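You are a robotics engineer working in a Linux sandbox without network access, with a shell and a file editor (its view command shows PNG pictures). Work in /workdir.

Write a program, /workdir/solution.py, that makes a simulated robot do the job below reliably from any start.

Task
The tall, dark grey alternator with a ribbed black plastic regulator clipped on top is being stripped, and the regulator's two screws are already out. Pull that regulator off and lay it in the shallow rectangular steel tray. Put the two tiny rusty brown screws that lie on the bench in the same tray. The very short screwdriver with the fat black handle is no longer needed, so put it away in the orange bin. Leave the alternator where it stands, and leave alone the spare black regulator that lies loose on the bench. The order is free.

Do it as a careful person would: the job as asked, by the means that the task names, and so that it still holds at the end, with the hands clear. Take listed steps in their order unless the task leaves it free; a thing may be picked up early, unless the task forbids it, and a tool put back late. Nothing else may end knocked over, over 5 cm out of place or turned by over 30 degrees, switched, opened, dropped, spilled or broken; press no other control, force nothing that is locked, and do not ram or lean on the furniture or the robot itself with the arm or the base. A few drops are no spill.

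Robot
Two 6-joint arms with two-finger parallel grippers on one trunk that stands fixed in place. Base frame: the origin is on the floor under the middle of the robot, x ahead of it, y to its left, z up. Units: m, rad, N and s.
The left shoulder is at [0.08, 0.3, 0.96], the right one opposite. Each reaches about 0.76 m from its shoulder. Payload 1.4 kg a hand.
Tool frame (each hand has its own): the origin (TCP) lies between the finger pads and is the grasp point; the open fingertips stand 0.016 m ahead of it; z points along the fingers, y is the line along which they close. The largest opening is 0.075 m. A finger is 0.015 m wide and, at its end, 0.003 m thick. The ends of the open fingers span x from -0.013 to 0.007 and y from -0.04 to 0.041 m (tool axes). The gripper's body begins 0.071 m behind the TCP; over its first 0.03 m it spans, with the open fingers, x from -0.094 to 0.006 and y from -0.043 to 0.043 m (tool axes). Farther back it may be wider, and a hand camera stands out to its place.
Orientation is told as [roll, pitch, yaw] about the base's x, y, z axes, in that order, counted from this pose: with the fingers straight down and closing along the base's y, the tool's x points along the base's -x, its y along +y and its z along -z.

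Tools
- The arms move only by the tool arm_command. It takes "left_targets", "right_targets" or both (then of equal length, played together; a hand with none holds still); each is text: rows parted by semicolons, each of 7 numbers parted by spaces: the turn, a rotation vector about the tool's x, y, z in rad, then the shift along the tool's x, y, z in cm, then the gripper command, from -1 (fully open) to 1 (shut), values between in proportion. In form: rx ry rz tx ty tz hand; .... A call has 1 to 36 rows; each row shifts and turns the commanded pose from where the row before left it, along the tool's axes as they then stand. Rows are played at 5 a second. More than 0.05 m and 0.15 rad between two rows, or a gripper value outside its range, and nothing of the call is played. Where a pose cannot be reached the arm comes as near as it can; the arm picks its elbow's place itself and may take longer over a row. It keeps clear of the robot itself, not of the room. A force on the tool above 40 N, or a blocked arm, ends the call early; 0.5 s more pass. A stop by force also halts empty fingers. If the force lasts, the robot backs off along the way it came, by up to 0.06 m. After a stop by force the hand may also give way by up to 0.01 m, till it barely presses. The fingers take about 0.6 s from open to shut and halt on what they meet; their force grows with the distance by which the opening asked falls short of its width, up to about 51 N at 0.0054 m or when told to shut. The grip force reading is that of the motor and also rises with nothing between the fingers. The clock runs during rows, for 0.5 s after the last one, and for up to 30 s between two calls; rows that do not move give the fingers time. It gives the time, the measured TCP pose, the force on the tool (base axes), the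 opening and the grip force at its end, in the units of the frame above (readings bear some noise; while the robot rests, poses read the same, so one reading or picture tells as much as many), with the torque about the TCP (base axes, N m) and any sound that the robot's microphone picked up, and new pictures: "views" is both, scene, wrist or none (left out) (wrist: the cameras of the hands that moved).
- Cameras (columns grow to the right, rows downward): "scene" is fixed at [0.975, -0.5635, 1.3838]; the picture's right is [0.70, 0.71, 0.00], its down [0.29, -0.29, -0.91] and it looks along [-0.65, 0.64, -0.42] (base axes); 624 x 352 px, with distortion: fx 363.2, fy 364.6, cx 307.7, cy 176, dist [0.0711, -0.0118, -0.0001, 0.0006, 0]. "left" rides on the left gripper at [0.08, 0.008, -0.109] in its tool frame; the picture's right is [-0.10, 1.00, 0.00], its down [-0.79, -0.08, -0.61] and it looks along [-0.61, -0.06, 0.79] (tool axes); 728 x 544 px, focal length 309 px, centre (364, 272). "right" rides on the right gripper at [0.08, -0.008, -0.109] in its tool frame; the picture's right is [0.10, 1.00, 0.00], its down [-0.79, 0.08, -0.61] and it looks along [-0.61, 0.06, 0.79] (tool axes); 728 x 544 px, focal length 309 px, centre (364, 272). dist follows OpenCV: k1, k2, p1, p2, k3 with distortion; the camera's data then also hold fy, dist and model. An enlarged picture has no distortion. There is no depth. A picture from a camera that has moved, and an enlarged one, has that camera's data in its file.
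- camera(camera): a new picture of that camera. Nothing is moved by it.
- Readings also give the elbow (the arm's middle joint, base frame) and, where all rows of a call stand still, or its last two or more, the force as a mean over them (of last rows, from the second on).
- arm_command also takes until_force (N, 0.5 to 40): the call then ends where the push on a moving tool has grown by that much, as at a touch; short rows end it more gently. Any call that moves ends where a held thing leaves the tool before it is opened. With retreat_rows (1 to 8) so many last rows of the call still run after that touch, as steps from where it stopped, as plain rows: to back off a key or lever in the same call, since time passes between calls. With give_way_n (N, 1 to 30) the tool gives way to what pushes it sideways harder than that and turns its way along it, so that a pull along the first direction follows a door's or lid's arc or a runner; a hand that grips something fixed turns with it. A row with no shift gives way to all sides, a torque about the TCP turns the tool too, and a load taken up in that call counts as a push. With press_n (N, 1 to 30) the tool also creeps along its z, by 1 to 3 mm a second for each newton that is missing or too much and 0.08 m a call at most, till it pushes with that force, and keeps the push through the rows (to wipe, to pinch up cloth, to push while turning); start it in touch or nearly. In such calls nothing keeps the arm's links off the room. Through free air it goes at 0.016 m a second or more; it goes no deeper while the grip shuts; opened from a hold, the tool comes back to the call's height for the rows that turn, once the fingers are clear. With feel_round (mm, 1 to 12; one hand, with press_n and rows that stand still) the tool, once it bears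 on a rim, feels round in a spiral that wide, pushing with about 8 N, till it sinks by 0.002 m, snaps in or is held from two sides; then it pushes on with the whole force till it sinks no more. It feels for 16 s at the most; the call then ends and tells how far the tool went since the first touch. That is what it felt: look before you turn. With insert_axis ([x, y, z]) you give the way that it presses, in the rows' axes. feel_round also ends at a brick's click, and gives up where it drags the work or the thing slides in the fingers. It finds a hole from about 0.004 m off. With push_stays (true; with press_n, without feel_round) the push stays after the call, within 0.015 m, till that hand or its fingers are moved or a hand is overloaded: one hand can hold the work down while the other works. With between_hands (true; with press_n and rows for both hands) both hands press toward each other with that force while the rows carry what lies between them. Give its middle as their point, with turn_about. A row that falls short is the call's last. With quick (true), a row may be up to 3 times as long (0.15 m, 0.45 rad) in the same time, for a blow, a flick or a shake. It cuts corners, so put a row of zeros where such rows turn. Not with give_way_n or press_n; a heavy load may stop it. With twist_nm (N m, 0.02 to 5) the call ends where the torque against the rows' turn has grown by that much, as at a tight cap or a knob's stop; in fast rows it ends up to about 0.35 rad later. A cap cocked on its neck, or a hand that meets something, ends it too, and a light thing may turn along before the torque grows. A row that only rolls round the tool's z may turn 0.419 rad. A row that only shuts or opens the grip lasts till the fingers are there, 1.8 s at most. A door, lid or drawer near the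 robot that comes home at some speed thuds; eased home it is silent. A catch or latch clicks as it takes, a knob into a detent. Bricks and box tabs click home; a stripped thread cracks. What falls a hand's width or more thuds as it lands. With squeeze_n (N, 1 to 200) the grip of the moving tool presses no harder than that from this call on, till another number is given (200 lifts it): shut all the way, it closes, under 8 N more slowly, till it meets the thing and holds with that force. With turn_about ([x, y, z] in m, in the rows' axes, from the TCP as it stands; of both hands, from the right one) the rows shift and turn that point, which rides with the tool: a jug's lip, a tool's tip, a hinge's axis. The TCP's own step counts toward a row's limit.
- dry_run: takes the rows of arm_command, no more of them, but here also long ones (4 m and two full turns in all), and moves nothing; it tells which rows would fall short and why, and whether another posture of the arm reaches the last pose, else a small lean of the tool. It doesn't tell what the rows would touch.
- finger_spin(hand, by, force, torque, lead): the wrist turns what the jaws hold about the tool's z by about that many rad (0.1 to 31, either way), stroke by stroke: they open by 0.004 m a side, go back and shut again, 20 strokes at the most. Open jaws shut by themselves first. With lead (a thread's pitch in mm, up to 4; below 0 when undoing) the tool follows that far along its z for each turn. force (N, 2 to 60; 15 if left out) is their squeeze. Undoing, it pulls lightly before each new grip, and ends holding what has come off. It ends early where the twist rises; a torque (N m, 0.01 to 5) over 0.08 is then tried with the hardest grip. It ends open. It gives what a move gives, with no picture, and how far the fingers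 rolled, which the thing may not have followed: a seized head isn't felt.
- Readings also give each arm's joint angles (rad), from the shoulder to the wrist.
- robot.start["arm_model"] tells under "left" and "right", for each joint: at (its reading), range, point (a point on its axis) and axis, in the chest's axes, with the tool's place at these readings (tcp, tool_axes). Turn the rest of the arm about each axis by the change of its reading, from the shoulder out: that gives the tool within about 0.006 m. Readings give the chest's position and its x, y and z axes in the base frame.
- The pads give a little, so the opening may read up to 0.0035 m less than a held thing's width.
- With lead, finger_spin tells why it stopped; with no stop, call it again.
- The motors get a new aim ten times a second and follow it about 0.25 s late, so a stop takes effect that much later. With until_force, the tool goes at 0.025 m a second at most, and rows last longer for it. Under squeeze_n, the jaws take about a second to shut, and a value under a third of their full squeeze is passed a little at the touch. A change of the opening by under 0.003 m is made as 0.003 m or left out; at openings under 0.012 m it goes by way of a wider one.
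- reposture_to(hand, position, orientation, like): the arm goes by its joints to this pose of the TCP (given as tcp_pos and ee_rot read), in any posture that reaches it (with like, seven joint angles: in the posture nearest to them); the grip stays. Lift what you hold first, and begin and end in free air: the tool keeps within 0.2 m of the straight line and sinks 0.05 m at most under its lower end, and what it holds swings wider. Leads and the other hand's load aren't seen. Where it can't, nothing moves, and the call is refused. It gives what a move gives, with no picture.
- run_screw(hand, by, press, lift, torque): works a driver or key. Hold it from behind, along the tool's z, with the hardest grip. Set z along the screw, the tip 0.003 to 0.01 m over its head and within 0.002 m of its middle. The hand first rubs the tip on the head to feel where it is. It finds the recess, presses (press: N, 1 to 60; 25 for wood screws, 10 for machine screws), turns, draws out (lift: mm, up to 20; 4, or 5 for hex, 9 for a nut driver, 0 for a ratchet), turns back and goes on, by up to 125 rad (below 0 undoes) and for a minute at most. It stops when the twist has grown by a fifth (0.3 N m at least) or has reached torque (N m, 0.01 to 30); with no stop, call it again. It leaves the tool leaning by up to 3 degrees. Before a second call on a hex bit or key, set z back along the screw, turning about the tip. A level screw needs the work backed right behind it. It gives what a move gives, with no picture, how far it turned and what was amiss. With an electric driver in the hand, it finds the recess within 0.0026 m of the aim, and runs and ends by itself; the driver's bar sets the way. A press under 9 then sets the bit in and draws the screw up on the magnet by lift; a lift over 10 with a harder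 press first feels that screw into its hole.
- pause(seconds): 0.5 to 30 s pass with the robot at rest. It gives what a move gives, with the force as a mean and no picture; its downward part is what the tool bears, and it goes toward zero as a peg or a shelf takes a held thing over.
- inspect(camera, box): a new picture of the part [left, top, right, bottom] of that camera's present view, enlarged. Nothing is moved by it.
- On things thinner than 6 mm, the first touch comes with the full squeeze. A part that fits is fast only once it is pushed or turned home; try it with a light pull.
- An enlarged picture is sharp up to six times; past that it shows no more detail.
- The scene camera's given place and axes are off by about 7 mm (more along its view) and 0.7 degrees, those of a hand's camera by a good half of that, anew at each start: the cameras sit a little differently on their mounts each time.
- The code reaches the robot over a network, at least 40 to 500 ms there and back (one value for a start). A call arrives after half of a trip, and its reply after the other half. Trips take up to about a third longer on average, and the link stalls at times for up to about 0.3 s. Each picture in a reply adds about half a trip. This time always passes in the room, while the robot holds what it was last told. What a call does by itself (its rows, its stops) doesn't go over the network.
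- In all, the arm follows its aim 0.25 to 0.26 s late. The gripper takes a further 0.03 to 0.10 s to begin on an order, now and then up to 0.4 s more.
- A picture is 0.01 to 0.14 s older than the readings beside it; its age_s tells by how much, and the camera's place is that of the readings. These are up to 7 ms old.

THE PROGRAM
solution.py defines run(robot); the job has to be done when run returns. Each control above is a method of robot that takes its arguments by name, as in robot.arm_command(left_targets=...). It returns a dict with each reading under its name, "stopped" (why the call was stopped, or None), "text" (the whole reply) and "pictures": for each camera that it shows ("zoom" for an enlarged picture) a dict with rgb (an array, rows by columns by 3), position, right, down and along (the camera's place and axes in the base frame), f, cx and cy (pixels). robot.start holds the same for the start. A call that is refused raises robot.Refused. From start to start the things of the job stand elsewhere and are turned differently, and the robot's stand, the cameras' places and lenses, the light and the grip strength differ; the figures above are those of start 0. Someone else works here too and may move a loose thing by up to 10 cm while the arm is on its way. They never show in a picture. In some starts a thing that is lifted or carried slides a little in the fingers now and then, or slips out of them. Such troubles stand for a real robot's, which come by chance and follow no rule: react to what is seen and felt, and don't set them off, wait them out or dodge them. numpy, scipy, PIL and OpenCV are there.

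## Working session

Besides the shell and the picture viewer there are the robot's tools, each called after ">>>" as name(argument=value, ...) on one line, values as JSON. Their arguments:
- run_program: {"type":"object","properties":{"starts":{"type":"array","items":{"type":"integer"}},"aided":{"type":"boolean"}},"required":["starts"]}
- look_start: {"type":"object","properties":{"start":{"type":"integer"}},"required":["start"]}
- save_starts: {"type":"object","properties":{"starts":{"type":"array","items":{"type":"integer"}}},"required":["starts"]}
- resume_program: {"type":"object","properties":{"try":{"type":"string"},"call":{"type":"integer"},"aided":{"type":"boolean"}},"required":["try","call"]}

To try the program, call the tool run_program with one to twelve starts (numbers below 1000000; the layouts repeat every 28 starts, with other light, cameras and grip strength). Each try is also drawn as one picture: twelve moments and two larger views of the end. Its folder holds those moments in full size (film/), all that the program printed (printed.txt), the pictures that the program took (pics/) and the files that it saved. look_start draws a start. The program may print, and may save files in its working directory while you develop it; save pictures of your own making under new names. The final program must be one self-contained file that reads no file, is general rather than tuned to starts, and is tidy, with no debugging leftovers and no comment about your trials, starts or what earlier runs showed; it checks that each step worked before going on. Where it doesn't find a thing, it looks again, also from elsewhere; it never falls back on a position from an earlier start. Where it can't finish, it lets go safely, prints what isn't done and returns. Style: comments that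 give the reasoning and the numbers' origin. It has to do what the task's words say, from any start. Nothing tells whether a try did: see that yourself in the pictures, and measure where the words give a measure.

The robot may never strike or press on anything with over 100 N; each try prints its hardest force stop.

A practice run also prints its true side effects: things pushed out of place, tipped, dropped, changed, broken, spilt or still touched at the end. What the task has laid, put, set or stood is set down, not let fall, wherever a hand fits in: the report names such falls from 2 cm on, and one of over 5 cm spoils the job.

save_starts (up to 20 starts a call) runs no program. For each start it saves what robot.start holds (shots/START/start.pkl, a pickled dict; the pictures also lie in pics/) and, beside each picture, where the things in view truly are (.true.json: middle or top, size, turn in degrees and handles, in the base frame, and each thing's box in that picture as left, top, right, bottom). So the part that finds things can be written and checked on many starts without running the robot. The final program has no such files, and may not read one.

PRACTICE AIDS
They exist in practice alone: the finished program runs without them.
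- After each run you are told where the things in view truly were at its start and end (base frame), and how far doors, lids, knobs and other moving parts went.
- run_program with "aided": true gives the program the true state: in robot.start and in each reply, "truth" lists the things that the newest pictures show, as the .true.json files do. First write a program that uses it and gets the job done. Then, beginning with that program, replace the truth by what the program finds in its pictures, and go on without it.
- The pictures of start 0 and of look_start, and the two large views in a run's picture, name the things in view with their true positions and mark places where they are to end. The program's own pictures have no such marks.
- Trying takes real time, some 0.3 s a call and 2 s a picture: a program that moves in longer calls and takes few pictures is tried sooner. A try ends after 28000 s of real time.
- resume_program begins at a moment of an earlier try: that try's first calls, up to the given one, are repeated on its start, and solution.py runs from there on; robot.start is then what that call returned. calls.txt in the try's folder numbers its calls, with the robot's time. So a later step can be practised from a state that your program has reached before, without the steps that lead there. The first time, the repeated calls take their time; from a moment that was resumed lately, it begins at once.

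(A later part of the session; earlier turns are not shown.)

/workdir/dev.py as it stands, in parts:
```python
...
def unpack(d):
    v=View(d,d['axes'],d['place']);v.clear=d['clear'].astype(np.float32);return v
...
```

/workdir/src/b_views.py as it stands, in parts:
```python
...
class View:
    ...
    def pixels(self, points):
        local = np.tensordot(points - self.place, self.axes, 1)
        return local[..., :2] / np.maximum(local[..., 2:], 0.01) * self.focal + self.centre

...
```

```bash
cd /workdir && cat lg.sh lg2.sh sv.py; grep -n -v creep runs/065_start131/log.txt | cut -c1-220 | sed -n 1,140p
```

```text
#!/bin/sh
# brief log: lg.sh RUN_startS
grep -e '==' -e TROUBLE -e STOPPED -e grip -e DROP -e 'find screw' -e 'find regul' -e 'find fallen' runs/$1/log.txt | cut -c1-${2:-100}
#!/bin/sh
# medium log: lg2.sh RUN [n]
cat runs/$1*/log.txt | grep -v -e creep -e look -e zoom -e route -e step -e 'find orange' -e 'find steel' -e STATE -e TEXT | awk '/stance/{p=$0;if(/None/)n++;next} /grip|sideways|TROUBLE/{if(p)print p;p=""} {print}' | cut -c1-${3:-125} | head -${2:-50}
# sv.py run cols scale names... : montage of saved views
exec(open('load.py').read())
ims=[]
for n in sys.argv[4:]:
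    st,n=n.split(':') if ':' in n else ('*',n);run=glob.glob('runs/%s_start%s'%(sys.argv[1],st))[0]
    f=glob.glob(f'{run}/[lz]oo[km]{n}.pkl')[0];v=unpack(pickle.load(open(f,'rb')))
    im=draw(v,[],None,gamma=.75);im=cv2.resize(im,(728,544));cv2.putText(im,f[9:-4],(5,25),0,.9,(0,255,255),2);ims.append(im)
mont(ims,int(sys.argv[2]),'v/a.png',float(sys.argv[3]))
1:calibrated 869 0.27
2:bench 0.8804
3:  find steel tray 14 0.35 [555 -82 901] [0 0 0] | 0.21 [495 -82 901] [0 0 0] | 0.21 [535 -82 901] [0 0 0]
4:  find orange bin 14 0.24 [ 537 -206  948] [0 0 0] | 0.15 [ 476 -206  948] [-2  0  0] | 0.13 [ 571 -206  948] [0 0 0]
5:  find regulator on the alternator 14 0.21 [ 533   79 1020] [12  0  0] | 0.10 [ 668 -342 1018] [168   0   0] | 0.07 [ 706 -271 1025] [164   0   0]
6:  find screwdriver 14 0.55 [574 282 896] [0 0 0] | 0.40 [473 481 896] [-23   0   0] | 0.28 [572 325 896] [-10   0   0]
7:  find screw 14 0.88 [449 -30 888] [0 0 0] | 0.87 [448  17 888] [0 0 0] | 0.81 [449  17 884] [0 0 0]
8:  find screw 14 0.87 [448  17 888] [0 0 0] | 0.81 [449  17 884] [0 0 0] | 0.45 [ 519 -386  888] [0 0 0]
9:== screw
10:STATE 18 advance screw
11:  stance right (array([433. , -64. , 991.8,  64.8,  20. ,   0. ]), 'room 82.7')
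12:  route 29
13:   step right [433.  -64.  991.8  64.8  20.    0. ] [ 0.2 -3.5  2.9] 75.1 [-9.8 -5.  -4.8]
14:   look01 right
15:  stance right (array([418.1, -51.5, 991.8,  34.8,  20. ,   0. ]), 'room 82.9')
16:  route 5
17:   step right [418.1 -51.5 991.8  34.8  20.    0. ] [ 0.9 -1.8 -3.7] 75.1 [7.7 4.6 3.5]
18:   look02 right
19:  stance right (array([411.5, -33.1, 991.8,   4.8,  20. ,   0. ]), 'room 83.4')
20:  route 5
21:   step right [411.5 -33.1 991.8   4.8  20.    0. ] [ 0.6 -2.4  2.6] 75.1 [-8.  -7.1 -4.5]
22:   look03 right
23:  find steel tray 3 0.64 [554 -81 901] [0 0 0] | 0.64 [554 -81 901] [0 0 0] | 0.25 [535 -81 901] [0 0 0]
24:  find screw 3 1.36 [448 -30 888] [0 0 0] | 1.29 [450 -28 884] [0 0 0] | 0.28 [549  48 888] [0 0 0]
25:  stance right (array([447. , -30.7, 882.2,  34.9,  21. ,   0. ]), 'room 13.2')
26:  stance right (array([447. , -30.7, 882.2,  34.9,  21. ,   0. ]), 'room 13.2')
27:  route 10
28:   step right [435.2 -38.9 919.6  34.9  21.    0. ] [-1.3  2.8  3.9] 24.1 [1.7 2.  1.6]
29:   look04 right
30:  find steel tray 1 0.41 [555 -80 901] [0 0 0] | 0.41 [555 -80 901] [0 0 0] | 0.20 [493   2 901] [2 0 0]
31:  find orange bin 1 
32:   zoom05 right
33:  find screw 1 1.39 [452 -27 884] [0 0 0] | 1.38 [449 -30 888] [0 0 0] | 0.06 [525 -36 888] [0 0 0]
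34:   sideways -0.2
44:  grip 8.8 [1.1 1.2 5.9]
45:   lift [-0.6 -1.5 -2.9] 8.8 [-2.  -0.9 -1.4]
46:STATE 39 picked screw right
47:  stance right (array([510.4, -96.7, 885.7,   0. ,  22.1,   0. ]), 'room 14.1')
48:  route 15
49:   step right [471.3 -67.5 922.7  17.5  21.5  -0.2] [-2.7  2.4 -2.4] 8.8 [-3.6 -2.1 -1.7]
50:   step right [493.7 -69.9 923.9  14.   21.6  -0.1] [-2.2  2.9  1.4] 8.8 [-11.1  -6.3  -3.9]
51:   step right [508.  -90.3 919.5   3.5  22.   -0. ] [-2.9  3.1  5. ] 9.2 [1.7 0.8 1.1]
52:STOPPED stopped in row 1 (right hand): the held thing left the tool; the commanded pose is now the measured one 101.5
53:TEXT ['stopped in row 1 (right hand): the held thing left the tool; the commanded pose is now the measured one']
54:   step right [510.4 -96.7 928.7   0.   22.1   0. ] [-4.4  8.2 -5.5] 0.0 [-0.7  0.1 -1.6]
55:TROUBLE the screw slipped out of the fingers
56:== screw
57:STATE 45 advance screw
58:  stance right (array([ 480.7, -126.6,  988.1,   55.4,   25. ,    0. ]), 'room 37.7')
59:  route 11
60:   step right [ 480.7 -126.6  988.1   55.4   25.     0. ] [-1.1  1.9 -9.5] 20.1 [-7.6 -1.1 -5.4]
61:   look06 right
62:  stance right (array([ 473.1, -104.5,  991.8,   25.4,   20. ,    0. ]), 'room 43.9')
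63:  route 5
64:   step right [ 473.1 -104.5  991.8   25.4   20.     0. ] [ 0.8 -2.   3. ] 74.8 [-3.9 -2.4 -2.4]
65:   look07 right
66:  stance right (array([460.8, -84.6, 988.1,  -4.6,  25. ,   0. ]), 'room 49.7')
67:  route 6
68:   step right [460.8 -84.6 988.1  -4.6  25.    0. ] [ 1.4 -0.2 -4.4] 74.8 [-1.4 -2.  -1.9]
69:   look08 right
70:  find steel tray 3 0.60 [555 -83 901] [0 0 0] | 0.60 [555 -83 901] [0 0 0] | 0.25 [536 -83 901] [0 0 0]
71:  find orange bin 3 0.60 [ 536 -206  948] [0 0 0] | 0.60 [ 536 -206  948] [0 0 0] | 0.24 [ 486 -206  948] [0 0 0]
72:  find screw 3 0.55 [495 -82 888] [0 0 0] | 0.47 [496 -80 884] [0 0 0] | 0.44 [622 -33 884] [0 0 0]
73:  stance right (array([ 468.8, -112.3,  991.8,   57.1,   20. ,    0. ]), 'room 45.5')
74:  route 9
75:   step right [ 468.8 -112.3  991.8   57.1   20.     0. ] [-1.3  2.5  2.5] 74.8 [2.7 2.9 2.2]
76:   look09 right
77:  stance right (array([455.8, -97.9, 991.8,  27.1,  20. ,   0. ]), 'room 46.5')
78:  route 5
79:   step right [455.8 -97.9 991.8  27.1  20.    0. ] [ 1.2 -1.4 -5.4] 74.8 [3.9 0.1 1.3]
80:   look10 right
81:  stance right (array([451.7, -78.8, 991.8,  -2.9,  20. ,   0. ]), 'room 56.9')
82:  route 5
83:   step right [451.7 -78.8 991.8  -2.9  20.    0. ] [ 0.8 -1.1  1.7] 74.8 [7.2 4.3 4. ]
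84:   look11 right
85:  find steel tray 3 0.59 [555 -83 901] [0 0 0] | 0.59 [555 -83 901] [0 0 0] | 0.24 [537 -83 901] [0 0 0]
86:  find orange bin 3 0.59 [ 536 -205  948] [0 0 0] | 0.59 [ 536 -205  948] [0 0 0] | 0.23 [ 483 -205  948] [0 0 0]
87:  find screw 3 0.52 [495 -82 888] [0 0 0] | 0.42 [497 -81 884] [0 0 0] | 0.34 [619 -35 888] [0 0 0]
88:  stance right (array([ 461.4, -194.9,  991.8,  -17.9,   20. ,    0. ]), 'room 41.7')
89:  route 13
90:   step right [ 461.4 -194.9  991.8  -17.9   20.     0. ] [-0.3  3.2 -5.6] 74.8 [4.5 2.5 2.8]
91:   look12 right
92:  stance right (array([ 469.4, -212.4,  994.7,   12.1,   15. ,    0. ]), 'room 45.0')
93:  route 5
94:   step right [ 469.4 -212.4  994.7   12.1   15.     0. ] [-1.2  2.   1.6] 74.8 [-10.3  -2.5  -6.5]
95:   look13 right
96:  stance right (array([ 476.1, -225.5,  994.7,   42.1,   15. ,    0. ]), 'room 45.0')
97:  route 5
98:   step right [ 476.1 -225.5  994.7   42.1   15.     0. ] [-1.2  1.8  1.8] 74.8 [2.2 0.7 0.4]
99:   look14 right
100:  find steel tray 3 0.53 [555 -84 901] [-1  0  0] | 0.53 [555 -84 901] [-1  0  0] | 0.22 [540 -84 901] [-1  0  0]
101:  find orange bin 3 0.57 [ 536 -207  948] [0 0 0] | 0.57 [ 536 -207  948] [0 0 0] | 0.21 [ 488 -207  948] [0 0 0]
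102:  find screw 3 0.54 [ 533 -348  884] [0 0 0] | 0.47 [ 530 -347  888] [0 0 0] | 0.39 [496 -81 888] [0 0 0]
103:  stance right (array([ 502.7, -326.4,  987.8,  -35.8,   20. ,    0. ]), 'room 50.6')
104:  route 15
105:   step right [ 502.7 -326.4  987.8  -35.8   20.     0. ] [-0.5  4.3  1.6] 74.8 [-1.4  1.1 -1. ]
106:   look15 right
107:  stance right (array([ 495.8, -344.6,  987.8,   -5.8,   20. ,    0. ]), 'room 60.1')
108:  route 5
109:   step right [ 495.8 -344.6  987.8   -5.8   20.     0. ] [ 0.8  2.3 -4.7] 74.8 [6.9 0.1 3.1]
110:   look16 right
111:  stance right (array([ 498.9, -363.8,  987.8,   24.2,   20. ,    0. ]), 'room 79.4')
112:  route 5
113:   step right [ 498.9 -363.8  987.8   24.2   20.     0. ] [-0.7  2.   3.2] 74.8 [-2.3  0.1 -1.5]
114:   look17 right
115:  find orange bin 3 0.60 [ 536 -210  948] [-1  0  0] | 0.60 [ 536 -210  948] [-1  0  0] | 0.27 [ 507 -210  948] [0 0 0]
116:  find screw 6 0.41 [ 517 -388  888] [0 0 0] | 0.40 [ 520 -390  884] [0 0 0] | 0.39 [ 509 -430  888] [0 0 0]
117:  stance right (array([554. , -76.4, 978.6,  46.6,  35. ,   0. ]), 'room 60.0')
118:  route 31
119:   step right [554.  -76.4 978.6  46.6  35.    0. ] [-1.8 -4.3  2.9] 74.8 [-13.3  -5.3  -6.3]
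120:   look18 right
121:  stance right (array([540.9, -58.9, 978.6,  26.6,  35. ,   0. ]), 'room 43.1')
122:  route 5
123:   step right [540.9 -58.9 978.6  26.6  35.    0. ] [ 0.2 -1.7 -7.2] 74.8 [9.7 4.  3.7]
124:   look19 right
125:  stance right (array([534.7, -37.9, 978.6,   6.6,  35. ,   0. ]), 'room 18.2')
126:  route 5
127:   step right [534.7 -37.9 978.6   6.6  35.    0. ] [ 1.  -1.4  4.5] 74.8 [-10.4  -7.2  -4.9]
128:   look20 right
129:  find steel tray 3 0.48 [554 -82 901] [0 0 0] | 0.44 [556 -82 901] [0 0 0] | 0.25 [530 -82 901] [0 0 0]
130:  find screw 3 0.54 [623 -34 888] [0 0 0] | 0.48 [626 -33 884] [0 0 0] | 0.37 [566  48 884] [0 0 0]
131:  route 35
132:   step right [ 348.8 -306.3 1076.4   -2.1   22.2    1. ] [ 2.3  1.8 -2.4] 74.8 [2.3 2.2 1.7]
133:  find screw 14 0.74 [498 -81 888] [0 0 0] | 0.68 [501 -80 884] [0 0 0] | 0.37 [ 519 -387  888] [0 0 0]
134:  stance right (array([ 472.4, -119.8,  988.1,   56.6,   25. ,    0. ]), 'room 40.3')
135:  route 26
136:   step right [ 472.4 -119.8  988.1   56.6   25.     0. ] [-0.5 -4.6  2.8] 74.8 [-9.6 -4.9 -5.1]
137:   look21 right
138:  stance right (array([464.4, -97.8, 991.8,  26.6,  20. ,   0. ]), 'room 48.0')
139:  route 6
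140:   step right [464.4 -97.8 991.8  26.6  20.    0. ] [ 0.4 -1.3  3.5] 74.8 [-2.2 -2.  -0.6]
141:   look22 right
142:  stance right (array([451.6, -78.2, 988.1,  -3.4,  25. ,   0. ]), 'room 56.5')
143:  route 6
144:   step right [451.6 -78.2 988.1  -3.4  25.    0. ] [ 1.6 -0.7 -4.3] 74.8 [1.2 0.8 0.3]
145:   look23 right
146:  find steel tray 3 0.62 [555 -82 901] [0 0 0] | 0.62 [555 -82 901] [0 0 0] | 0.27 [539 -82 901] [0 0 0]
147:  find orange bin 3 0.61 [ 536 -205  948] [0 0 0] | 0.61 [ 536 -205  948] [0 0 0] | 0.23 [ 483 -205  948] [0 0 0]
148:  find screw 3 0.49 [495 -82 888] [0 0 0] | 0.42 [496 -80 884] [0 0 0] | 0.40 [623 -33 884] [0 0 0]
149:  stance right (array([454.6, -77.2, 984.1,  -3.5,  25. ,   0. ]), 'room 51.6')
```

View /workdir/runs/065_start131/film.png

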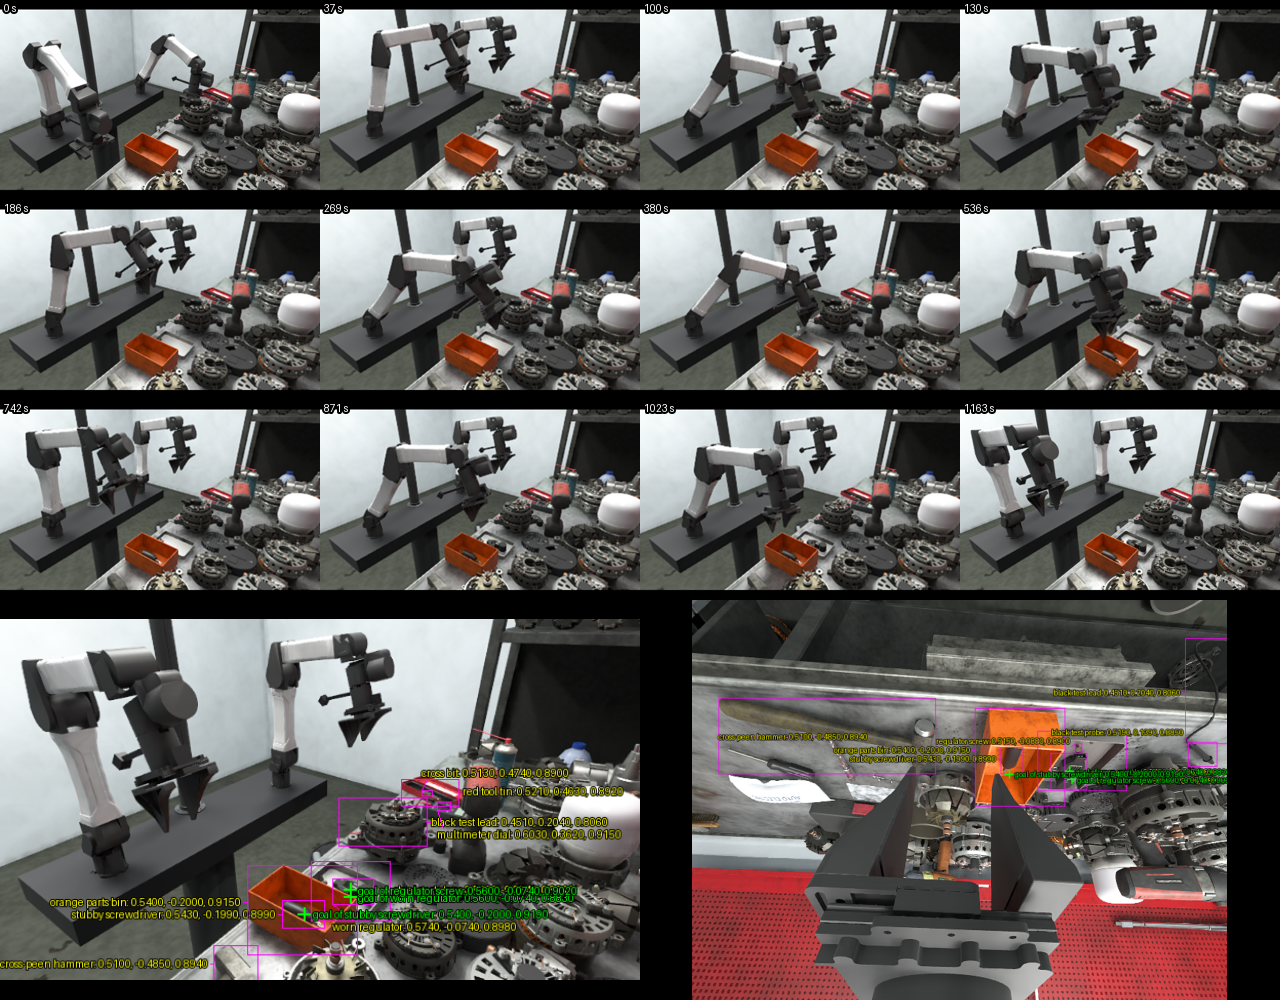

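```bash
cd /workdir && cat load.py | head -40; cat > t61.py <<'E'
exec(open('load.py').read())
run='runs/065_start131'
ims=[]
for n in (6,7,8,9,10,11):
    v=unpack(pickle.load(open(f'{run}/look{n:02d}.pkl','rb')))
    for p in ((.495,-.082,.888),(.623,-.034,.888)):
        u=v.pixels(np.array(p)).round().astype(int)
        im=np.pad(v.rgb,((60,60),(60,60),(0,0)))[u[1]+20:u[1]+100,u[0]+20:u[0]+100]
        ims.append(cv2.resize(im,(240,240),interpolation=cv2.INTER_CUBIC))
ims=ims[::2]+ims[1::2]
cv2.imwrite('v/a.png',np.vstack([np.hstack(ims[:6]),np.hstack(ims[6:])])[...,::-1])
E
python3 t61.py; grep 'find screw ' runs/065_start131/log.txt | cut -c1-130 | head -60
```

```text
import glob,pickle,time,sys,json
for f in sorted(glob.glob('/workdir/src/*.py'))+['/workdir/dev.py']: exec(compile(open(f).read(),f,'exec'))
log=print
class Fake: pass
def fake(s=0):
    rb=Fake();rb.start=pickle.load(open(f'/workdir/shots/{s}/start.pkl','rb'));return rb
def ortho(v,pose,xs,ys,z,res,gamma=0.6):
    X,Y=np.meshgrid(np.arange(xs[1],xs[0],-res),np.arange(ys[1],ys[0],-res),indexing='ij')
    P=placed(np.stack([X,Y,0*X+z],-1).reshape(-1,3)*MM,pose).reshape(X.shape+(3,))
    im=(255*(sample(v.rgb,v.pixels(P))/255)**gamma).astype(np.uint8)[...,::-1].copy()
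    st=10 if res<0.5 else 50
    for x in range(-900,900,st):
        r=int((xs[1]-x)/res);c=int((ys[1]-x)/res)
        for y in range(-900,900,st): cv2.circle(im,(int((ys[1]-y)/res),r),1,(0,255,255),-1)
        cv2.putText(im,str(x),(0,r),0,.35,(0,255,255));cv2.putText(im,str(x),(c,10),0,.35,(0,255,255))
    return im
def draw(v,lines,pose,im=None,col=(0,255,0),gamma=.6,flip=True):
    if im is None: im=(255*(v.rgb/255)**gamma).astype(np.uint8)[...,::-1].copy()
    for l in lines:
        px=v.pixels(placed(np.array(l),pose))
        cv2.polylines(im,[np.round(np.clip(px,-2000,2000)*8).astype(np.int32)],False,col,1,cv2.LINE_AA,3)
    return im[::-1,::-1].copy() if flip else im
def mont(ims,cols,out,sc=1):
    H=max(i.shape[0] for i in ims);W=max(i.shape[1] for i in ims)
    ims=[np.pad(i,((0,H-i.shape[0]),(0,W-i.shape[1]),(0,0))) for i in ims]
    while len(ims)%cols: ims.append(ims[0]*0)
    m=np.vstack([np.hstack(ims[i:i+cols]) for i in range(0,len(ims),cols)])
    cv2.imwrite(out,m if sc==1 else cv2.resize(m,None,fx=sc,fy=sc,interpolation=cv2.INTER_AREA))
  find screw 14 0.88 [449 -30 888] [0 0 0] | 0.87 [448  17 888] [0 0 0] | 0.81 [449  17 884] [0 0 0]
  find screw 14 0.87 [448  17 888] [0 0 0] | 0.81 [449  17 884] [0 0 0] | 0.45 [ 519 -386  888] [0 0 0]
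  find screw 3 1.36 [448 -30 888] [0 0 0] | 1.29 [450 -28 884] [0 0 0] | 0.28 [549  48 888] [0 0 0]
  find screw 1 1.39 [452 -27 884] [0 0 0] | 1.38 [449 -30 888] [0 0 0] | 0.06 [525 -36 888] [0 0 0]
  find screw 3 0.55 [495 -82 888] [0 0 0] | 0.47 [496 -80 884] [0 0 0] | 0.44 [622 -33 884] [0 0 0]
  find screw 3 0.52 [495 -82 888] [0 0 0] | 0.42 [497 -81 884] [0 0 0] | 0.34 [619 -35 888] [0 0 0]
  find screw 3 0.54 [ 533 -348  884] [0 0 0] | 0.47 [ 530 -347  888] [0 0 0] | 0.39 [496 -81 888] [0 0 0]
  find screw 6 0.41 [ 517 -388  888] [0 0 0] | 0.40 [ 520 -390  884] [0 0 0] | 0.39 [ 509 -430  888] [0 0 0]
  find screw 3 0.54 [623 -34 888] [0 0 0] | 0.48 [626 -33 884] [0 0 0] | 0.37 [566  48 884] [0 0 0]
  find screw 14 0.74 [498 -81 888] [0 0 0] | 0.68 [501 -80 884] [0 0 0] | 0.37 [ 519 -387  888] [0 0 0]
  find screw 3 0.49 [495 -82 888] [0 0 0] | 0.42 [496 -80 884] [0 0 0] | 0.40 [623 -33 884] [0 0 0]
  find screw 3 0.48 [495 -82 888] [0 0 0] | 0.40 [497 -80 884] [0 0 0] | 0.34 [620 -34 888] [0 0 0]
  find screw 3 0.13 [652 224 884] [0 0 0] | 0.13 [647 226 888] [0 0 0] | 0.12 [603 122 888] [0 0 0]
  find screw 3 0.52 [494 -82 888] [0 0 0] | 0.46 [496 -80 884] [0 0 0] | 0.41 [626 -33 888] [0 0 0]
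  find screw 3 0.51 [495 -82 888] [0 0 0] | 0.43 [497 -81 884] [0 0 0] | 0.40 [562  42 888] [0 0 0]
  find screw 3 0.63 [ 618 -317  888] [0 0 0] | 0.62 [ 623 -319  884] [0 0 0] | 0.45 [ 529 -346  888] [0 0 0]
  find screw 6 0.41 [ 539 -401  888] [0 0 0] | 0.41 [ 503 -344  884] [0 0 0] | 0.40 [ 502 -341  888] [0 0 0]
  find screw 3 0.53 [558  45 888] [0 0 0] | 0.52 [560  51 884] [0 0 0] | 0.50 [623 -34 888] [0 0 0]
  find screw 6 0.53 [556  45 888] [0 0 0] | 0.50 [560  51 884] [0 0 0] | 0.50 [626 -32 888] [0 0 0]
  find screw 14 0.73 [498 -81 888] [0 0 0] | 0.68 [501 -80 884] [0 0 0] | 0.37 [ 519 -387  888] [0 0 0]
  find screw 3 0.48 [495 -82 888] [0 0 0] | 0.42 [497 -80 884] [0 0 0] | 0.38 [619 -34 888] [0 0 0]
  find screw 3 0.45 [495 -82 888] [0 0 0] | 0.40 [497 -80 884] [0 0 0] | 0.39 [621 -34 888] [0 0 0]
  find screw 3 0.16 [593 126 888] [0 0 0] | 0.14 [597 123 884] [0 0 0] | 0.14 [574 126 884] [0 0 0]
  find screw 3 1.32 [447  18 888] [0 0 0] | 1.20 [448  19 884] [0 0 0] | 0.42 [547 108 884] [0 0 0]
  find screw 1 1.39 [451  21 884] [0 0 0] | 1.39 [448  18 888] [0 0 0] | 0.55 [427  97 884] [0 0 0]
  find screw 3 1.25 [513 -94 888] [0 0 0] | 1.04 [516 -92 884] [0 0 0] | 0.46 [494 -82 888] [0 0 0]
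  find screw 3 0.49 [494 -82 888] [0 0 0] | 0.45 [496 -80 884] [0 0 0] | 0.39 [620 -34 888] [0 0 0]
  find screw 3 0.47 [495 -82 888] [0 0 0] | 0.38 [497 -80 884] [0 0 0] | 0.36 [629 -32 888] [0 0 0]
  find screw 3 0.55 [ 619 -316  888] [0 0 0] | 0.52 [ 622 -318  884] [0 0 0] | 0.49 [ 546 -352  888] [0 0 0]
  find screw 6 0.37 [ 502 -341  888] [0 0 0] | 0.36 [ 503 -343  884] [0 0 0] | 0.33 [ 545 -350  888] [0 0 0]
  find screw 3 0.39 [623 -34 888] [0 0 0] | 0.35 [558  51 884] [0 0 0] | 0.35 [550  57 884] [0 0 0]
  find screw 14 0.60 [501 -79 884] [0 0 0] | 0.40 [498 -80 888] [0 0 0] | 0.37 [ 519 -386  888] [0 0 0]
  find screw 3 0.43 [494 -81 888] [0 0 0] | 0.41 [496 -80 884] [0 0 0] | 0.39 [617 -35 888] [0 0 0]
  find screw 3 0.44 [494 -82 888] [0 0 0] | 0.39 [496 -80 884] [0 0 0] | 0.33 [622 -34 888] [0 0 0]
  find screw 3 0.15 [681  63 888] [0 0 0] | 0.14 [701 112 888] [0 0 0] | 0.12 [687  58 884] [0 0 0]
  find screw 3 0.47 [494 -81 888] [0 0 0] | 0.44 [496 -80 884] [0 0 0] | 0.36 [621 -32 888] [0 0 0]
  find screw 3 0.48 [495 -82 888] [0 0 0] | 0.39 [497 -80 884] [0 0 0] | 0.34 [621 -34 888] [0 0 0]
  find screw 3 0.47 [ 547 -352  888] [0 0 0] | 0.45 [ 618 -317  888] [0 0 0] | 0.43 [ 622 -319  884] [0 0 0]
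  find screw 6 0.39 [ 517 -388  888] [0 0 0] | 0.37 [ 537 -399  888] [0 0 0] | 0.36 [ 520 -390  884] [0 0 0]
  find screw 3 0.40 [559  49 884] [0 0 0] | 0.38 [625 -34 888] [0 0 0] | 0.38 [558  44 888] [0 0 0]
  find screw 14 0.58 [501 -79 884] [0 0 0] | 0.39 [498 -80 888] [0 0 0] | 0.38 [ 520 -386  888] [0 0 0]
  find screw 3 0.43 [495 -81 888] [0 0 0] | 0.42 [617 -34 888] [0 0 0] | 0.40 [497 -80 884] [0 0 0]
  find screw 3 0.42 [494 -82 888] [0 0 0] | 0.36 [496 -81 884] [0 0 0] | 0.35 [629 -33 888] [0 0 0]
  find screw 3 0.17 [692 106 884] [0 0 0] | 0.13 [687 109 888] [0 0 0] | 0.11 [652 223 884] [0 0 0]
  find screw 3 1.27 [513 -93 888] [0 0 0] | 1.07 [515 -92 884] [0 0 0] | 0.51 [495 -82 888] [0 0 0]
  find screw 3 0.46 [494 -81 888] [0 0 0] | 0.42 [496 -79 884] [0 0 0] | 0.30 [551  47 888] [0 0 0]
  find screw 3 0.46 [496 -81 888] [0 0 0] | 0.38 [498 -79 884] [0 0 0] | 0.26 [564  49 884] [0 0 0]
  find screw 3 0.54 [495 -81 888] [0 0 0] | 0.49 [ 534 -347  884] [0 0 0] | 0.47 [497 -78 884] [0 0 0]
  find screw 6 0.46 [496 -81 888] [0 0 0] | 0.43 [553  48 888] [0 0 0] | 0.39 [498 -80 884] [0 0 0]
  find screw 3 0.47 [495 -82 888] [0 0 0] | 0.40 [496 -80 884] [0 0 0] | 0.37 [549  50 888] [0 0 0]
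  find screw 6 0.52 [494 -83 888] [0 0 0] | 0.46 [495 -81 884] [0 0 0] | 0.28 [549  50 888] [0 0 0]
  find screw 14 0.54 [501 -79 884] [0 0 0] | 0.36 [498 -80 888] [0 0 0] | 0.33 [ 536 -347  888] [0 0 0]
  find screw 3 0.42 [494 -82 888] [0 0 0] | 0.39 [497 -80 884] [0 0 0] | 0.37 [549  55 884] [0 0 0]
  find screw 3 0.41 [494 -82 888] [0 0 0] | 0.36 [496 -80 884] [0 0 0] | 0.30 [627 -30 888] [0 0 0]
  find screw 3 0.14 [670  65 888] [0 0 0] | 0.14 [705 109 884] [0 0 0] | 0.12 [695  88 888] [0 0 0]
  find screw 3 0.45 [494 -81 888] [0 0 0] | 0.42 [496 -79 884] [0 0 0] | 0.23 [603 -28 884] [0 0 0]
  find screw 3 0.45 [495 -81 888] [0 0 0] | 0.37 [497 -79 884] [0 0 0] | 0.29 [573  47 884] [0 0 0]
  find screw 3 0.61 [495 -82 888] [0 0 0] | 0.55 [497 -79 884] [0 0 0] | 0.52 [ 548 -352  888] [0 0 0]
  find screw 6 0.51 [495 -82 888] [0 0 0] | 0.46 [498 -81 884] [0 0 0] | 0.43 [560  49 884] [0 0 0]
  find screw 3 0.31 [493 -82 888] [0 0 0] | 0.28 [547 114 888] [0 0 0] | 0.28 [597  57 888] [0 0 0]
```

View /workdir/v/a.png

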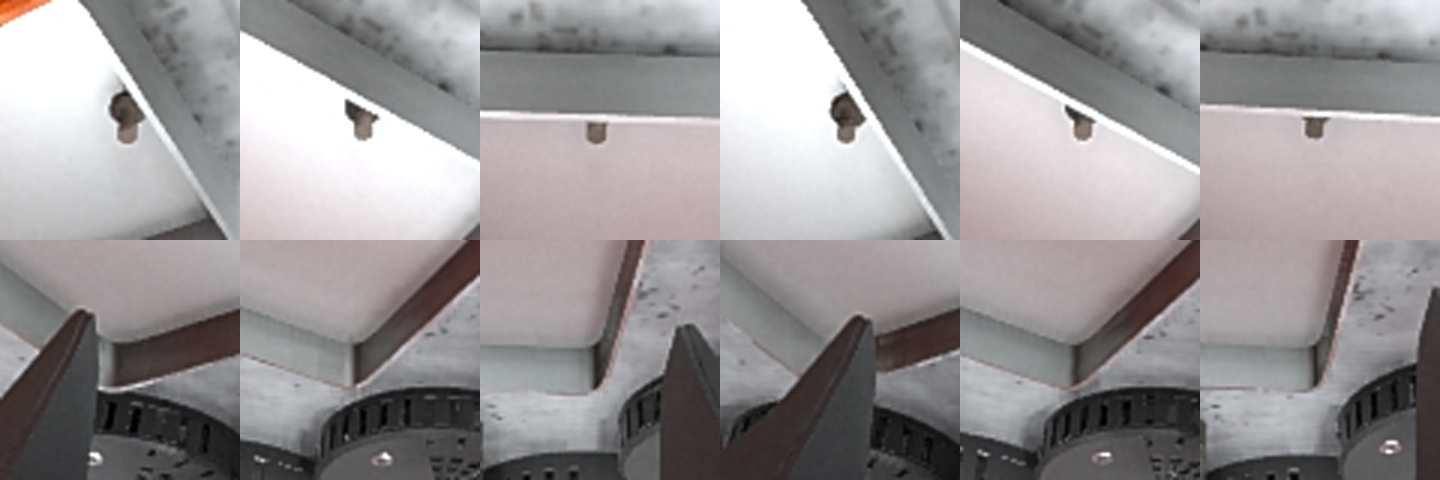

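```bash
cd /workdir && grep -n -v -e creep -e route runs/065_start139/log.txt | awk '/== screwdriver/{f=1} f' | cut -c1-150 | sed -n 1,75p; ls runs/065_start139/film
```

```text
143:== screwdriver
144:STATE 94 advance screwdriver
146:   step right [ 344.  -305.4 1071.9    3.1   21.7   -4.6] [3.9 3.1 0.1] 75.1 [ 4.8 -0.2  3.5]
147:  stance left (array([ 497.8,  208.7, 1001.1,  -44.2,   20. ,    0. ]), 'room 83.7')
149:   step left [ 497.8  208.7 1001.1  -44.2   20.     0. ] [-0.   4.2  3. ] 75.1 [-8.5  1.4 -5.9]
150:   look19 left
151:  stance left (array([ 488.3,  191.7, 1001.1,  -14.2,   20. ,    0. ]), 'room 85.4')
153:   step left [ 488.3  191.7 1001.1  -14.2   20.     0. ] [ 0.5  1.8 -5.2] 75.1 [ 7.8 -2.1  3.5]
154:   look20 left
155:  stance left (array([ 488.6,  172.2, 1001.1,   15.8,   20. ,    0. ]), 'room 65.0')
157:   step left [ 488.6  172.2 1001.1   15.8   20.     0. ] [-0.6  1.2  3.2] 75.1 [-6.4  3.6 -3.4]
158:   look21 left
159:  find screwdriver 3 0.94 [525 184 898] [-1  0  0] | 0.93 [526 184 898] [-1  0  0] | 0.12 [621 100 898] [-126    0    0]
160:  find fallen screwdriver 3 0.65 [528 183 896] [-2 -4  0] | 0.41 [492  47 910] [-76 -34   0] | 0.41 [492  45 909] [-76 -34   0]
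161:  stance left (array([530.7, 183.7, 888.2,  -1. ,  30. ,   0. ]), 'room 60.2')
162:  stance left (array([530.7, 183.7, 888.2,  -1. ,  30. ,   0. ]), 'room 60.2')
164:   step left [510.8 184.  922.9  -1.   30.    0. ] [-0.4 -3.2 -2.1] 42.2 [ 8.  -3.5  1.8]
165:   look22 left
166:  find steel tray 1 0.14 [625 -20 903] [27  0  0]
167:  find orange bin 1 
168:  find screwdriver 1 0.92 [524 185 898] [2 0 0] | 0.92 [525 185 898] [3 0 0] | 0.92 [523 186 898] [1 0 0]
169:   sideways -1.2
170:   step left [510.8 185.2 922.9  -1.   30.    0. ] [-0.5 -1.8 -3.4] 42.2 [ 3.6 -2.8  0.8]
180:  grip 25.8 [-0.4  0.7 -0.1]
181:   lift [ -3.7   1.2 -11.6] 25.2 [-0.4 -0.2 -3.6]
182:STATE 117 picked screwdriver left
183:  stance left (array([415. , -96. , 887.3,   0. ,  32. ,   0. ]), 'room 10.9')
185:   step left [417.1  71.7 914.2  -0.6  30.3   0.3] [-0.7  0.3 -6.1] 25.2 [ 3.2 -2.  -0.4]
186:   step left [395.4  21.1 911.4 -11.8  30.9   0.2] [-2.7  6.6 -1.6] 25.2 [-5.   5.4 -2.1]
187:   step left [384.5 -10.1 916.  -60.3  31.2   0.1] [-3.3  1.8 -0.9] 25.2 [-5.7  4.5 -2.8]
188:   step left [384.9 -19.2 912.2 -60.2  31.4   0.1] [-2.   5.  -0.9] 25.2 [-3.5  3.4 -2.5]
189:   step left [390.6 -36.  912.4 -60.2  31.5   0.1] [-1.4  3.8  0.1] 25.2 [-4.8  4.8 -2.3]
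190:   step left [408.  -83.5 913.1 -18.9  31.9   0. ] [-1.2  3.4 -0.6] 25.2 [-5.3  9.  -3.1]
191:   step left [415.  -96.  917.3   0.   32.    0. ] [-0.5  1.9  0.6] 25.2 [-7.4 12.7 -4.3]
192:   look23 left
193:  find steel tray 1 0.47 [ 505 -178  903] [2 0 0] | 0.18 [ 410 -107  903] [-90   0   0] | 0.18 [ 411 -154  903] [88  0  0]
194:  find orange bin 1 0.28 [ 494 -303  950] [4 0 0] | 0.27 [ 494 -304  950] [5 0 0] | 0.27 [ 494 -304  950] [5 0 0]
201:   step left [415.  -96.  917.3   0.   32.    0. ] [-0.4  1.7  3.5] 35.0 [-7.3 12.1 -4.5]
202:== screwdriver
203:STATE 133 advance screwdriver
205:   step left [413.  -85.1 934.2  -0.2  32.2   0. ] [-2.9 -1.9 -8. ] 35.0 [  7.8 -10.5   2.1]
206:   step left [ 347.1  298.7 1068.1    3.7   19.    -0.2] [ 0.8  0.2 -3. ] 35.0 [-2.5 -0.7 -3.3]
207:  stance right (array([ 397.1, -119.4, 1004. ,   60.3,   15. ,    0. ]), 'room 66.2')
209:   step right [ 397.1 -119.4 1004.    60.3   15.     0. ] [ 1.7 -3.5  2.4] 75.1 [-8.3 -2.9 -4.9]
210:   look24 right
211:  stance right (array([ 386.6, -109. , 1004. ,   30.3,   15. ,    0. ]), 'room 72.6')
213:   step right [ 386.6 -109.  1004.    30.3   15.     0. ] [ 1.5 -0.5 -2.7] 75.1 [3.7 1.5 0.8]
214:   look25 right
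215:  stance right (array([ 382.7,  -94.8, 1004. ,    0.3,   15. ,    0. ]), 'room 50.5')
217:   step right [ 382.7  -94.8 1004.     0.3   15.     0. ] [ 0.7 -1.2  2.2] 75.1 [-7.3 -5.8 -5.5]
218:   look26 right
219:  find steel tray 3 0.65 [ 504 -178  903] [0 0 0] | 0.65 [ 504 -178  903] [0 0 0] | 0.28 [ 490 -178  903] [0 0 0]
220:  find screwdriver 3 0.92 [415 -95 898] [2 0 0] | 0.92 [415 -95 898] [2 0 0] | 0.12 [ 414 -181  898] [91  0  0]
221:  find fallen screwdriver 3 0.63 [415 -95 897] [ 4 -6  0] | 0.13 [ 414 -181  900] [94  4  0] | 0.07 [ 544 -231  945] [-180   30    0]
222:  stance right (array([411.4, -95.5, 888.9,   1.7,  36. ,   0. ]), 'room 14.4')
223:  stance right (array([411.4, -95.5, 888.9,   1.7,  36. ,   0. ]), 'room 14.4')
225:   step right [387.9 -96.2 921.2   1.7  36.    0. ] [ 1.   1.3 -1.7] 41.8 [3.7 2.3 1.7]
226:   look27 right
227:  find steel tray 1 0.35 [ 509 -177  903] [-2  0  0] | 0.21 [ 435 -154  903] [2 0 0] | 0.20 [ 525 -153  903] [-18   0   0]
228:  find orange bin 1 0.14 [ 501 -300  950] [0 0 0] | 0.14 [ 501 -300  950] [0 0 0] | 0.08 [ 575 -316  950] [-42   0   0]
229:  find screwdriver 1 0.50 [413 -92 898] [12  0  0] | 0.50 [413 -92 898] [12  0  0] | 0.28 [418 -84 898] [30  0  0]
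230:   sideways -3.9
236:  grip 25.5 [-0.6 -0.1  2.2]
237:   lift [-3.2 -3.2 -9.4] 25.5 [ 3.1  1.9 -1.8]
238:STATE 151 picked screwdriver right
239:  stance right (array([ 466.2, -303. ,  900.4,    0. ,   11.3,    0. ]), 'room 10.1')
241:   step right [ 407.4 -104.8  914.4    1.9   32.4   -0.7] [-4.3 -0.7 -1.3] 25.5 [-6.8 -3.9 -1.4]
242:   step right [ 395.4 -112.8  916.4    1.9   32.4   -0.7] [-1.   1.5 -4.9] 25.5 [3.5 4.1 0.2]
243:   step right [ 394.8 -121.5  923.7    1.8   31.5   -0.7] [-3.3 -1.3 -8.5] 25.5 [ 2.   2.5 -2.6]
244:   step right [ 401.6 -138.8  930.2    1.7   29.6   -0.6] [-3.1 -0.1 -5.1] 25.5 [-3.  -1.8 -3. ]
245:   step right [ 405.  -151.4  931.5    1.6   28.6   -0.6] [-3.1  0.6 -4.4] 25.5 [-1.3  0.1 -2.1]
246:   step right [ 440.4 -156.1  930.7    1.5   27.6   -0.6] [-2.7  0.3 -0.1] 25.5 [-5.9 -1.3 -3. ]
247:   step right [ 464.8 -207.9  926.4    1.    21.9   -0.4] [-1.8  1.2  0.9] 25.5 [-6.2 -0.9 -2.7]
248:   step right [ 491.  -229.9  970.2    4.5   19.    -0.3] [-0.9  2.1  0.4] 25.5 [-7.3 -1.2 -2.5]
249:   step right [ 494.4 -242.5  977.5   15.6   18.    -0.2] [-1.2  2.2  1.2] 25.5 [-5.9 -0.2 -3. ]
00_0s.png
01_18s.png
02_70s.png
03_89s.png
04_105s.png
05_129s.png
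06_160s.png
07_192s.png
08_246s.png
09_289s.png
10_360s.png
11_422s.png
```

View /workdir/runs/065_start139/film.png

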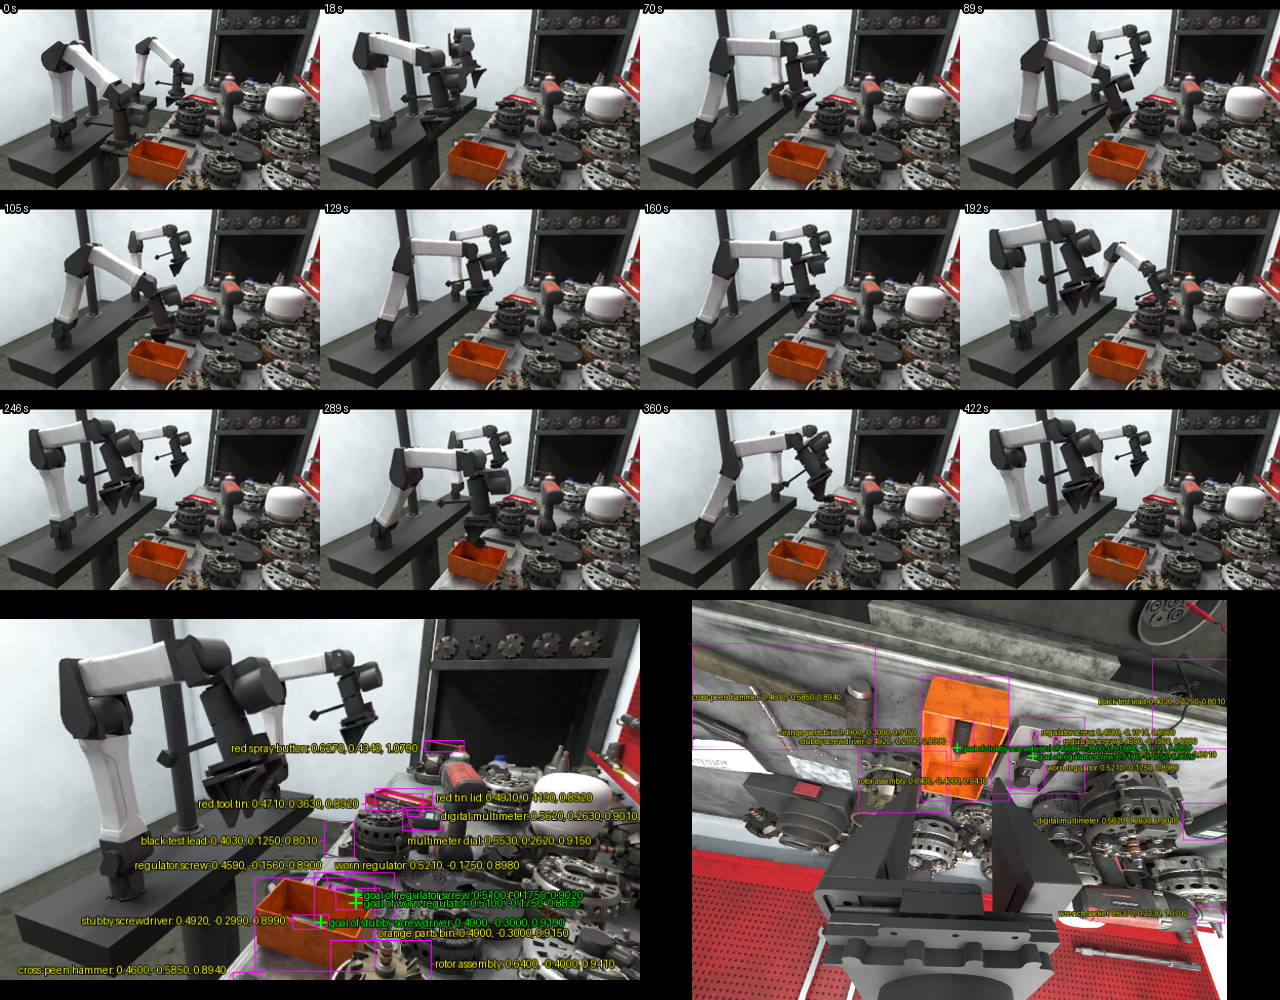

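```bash
cd /workdir && python3 sv.py 065 2 0.95 139:19 139:22 139:24 139:26
```

```text
(no output)
```

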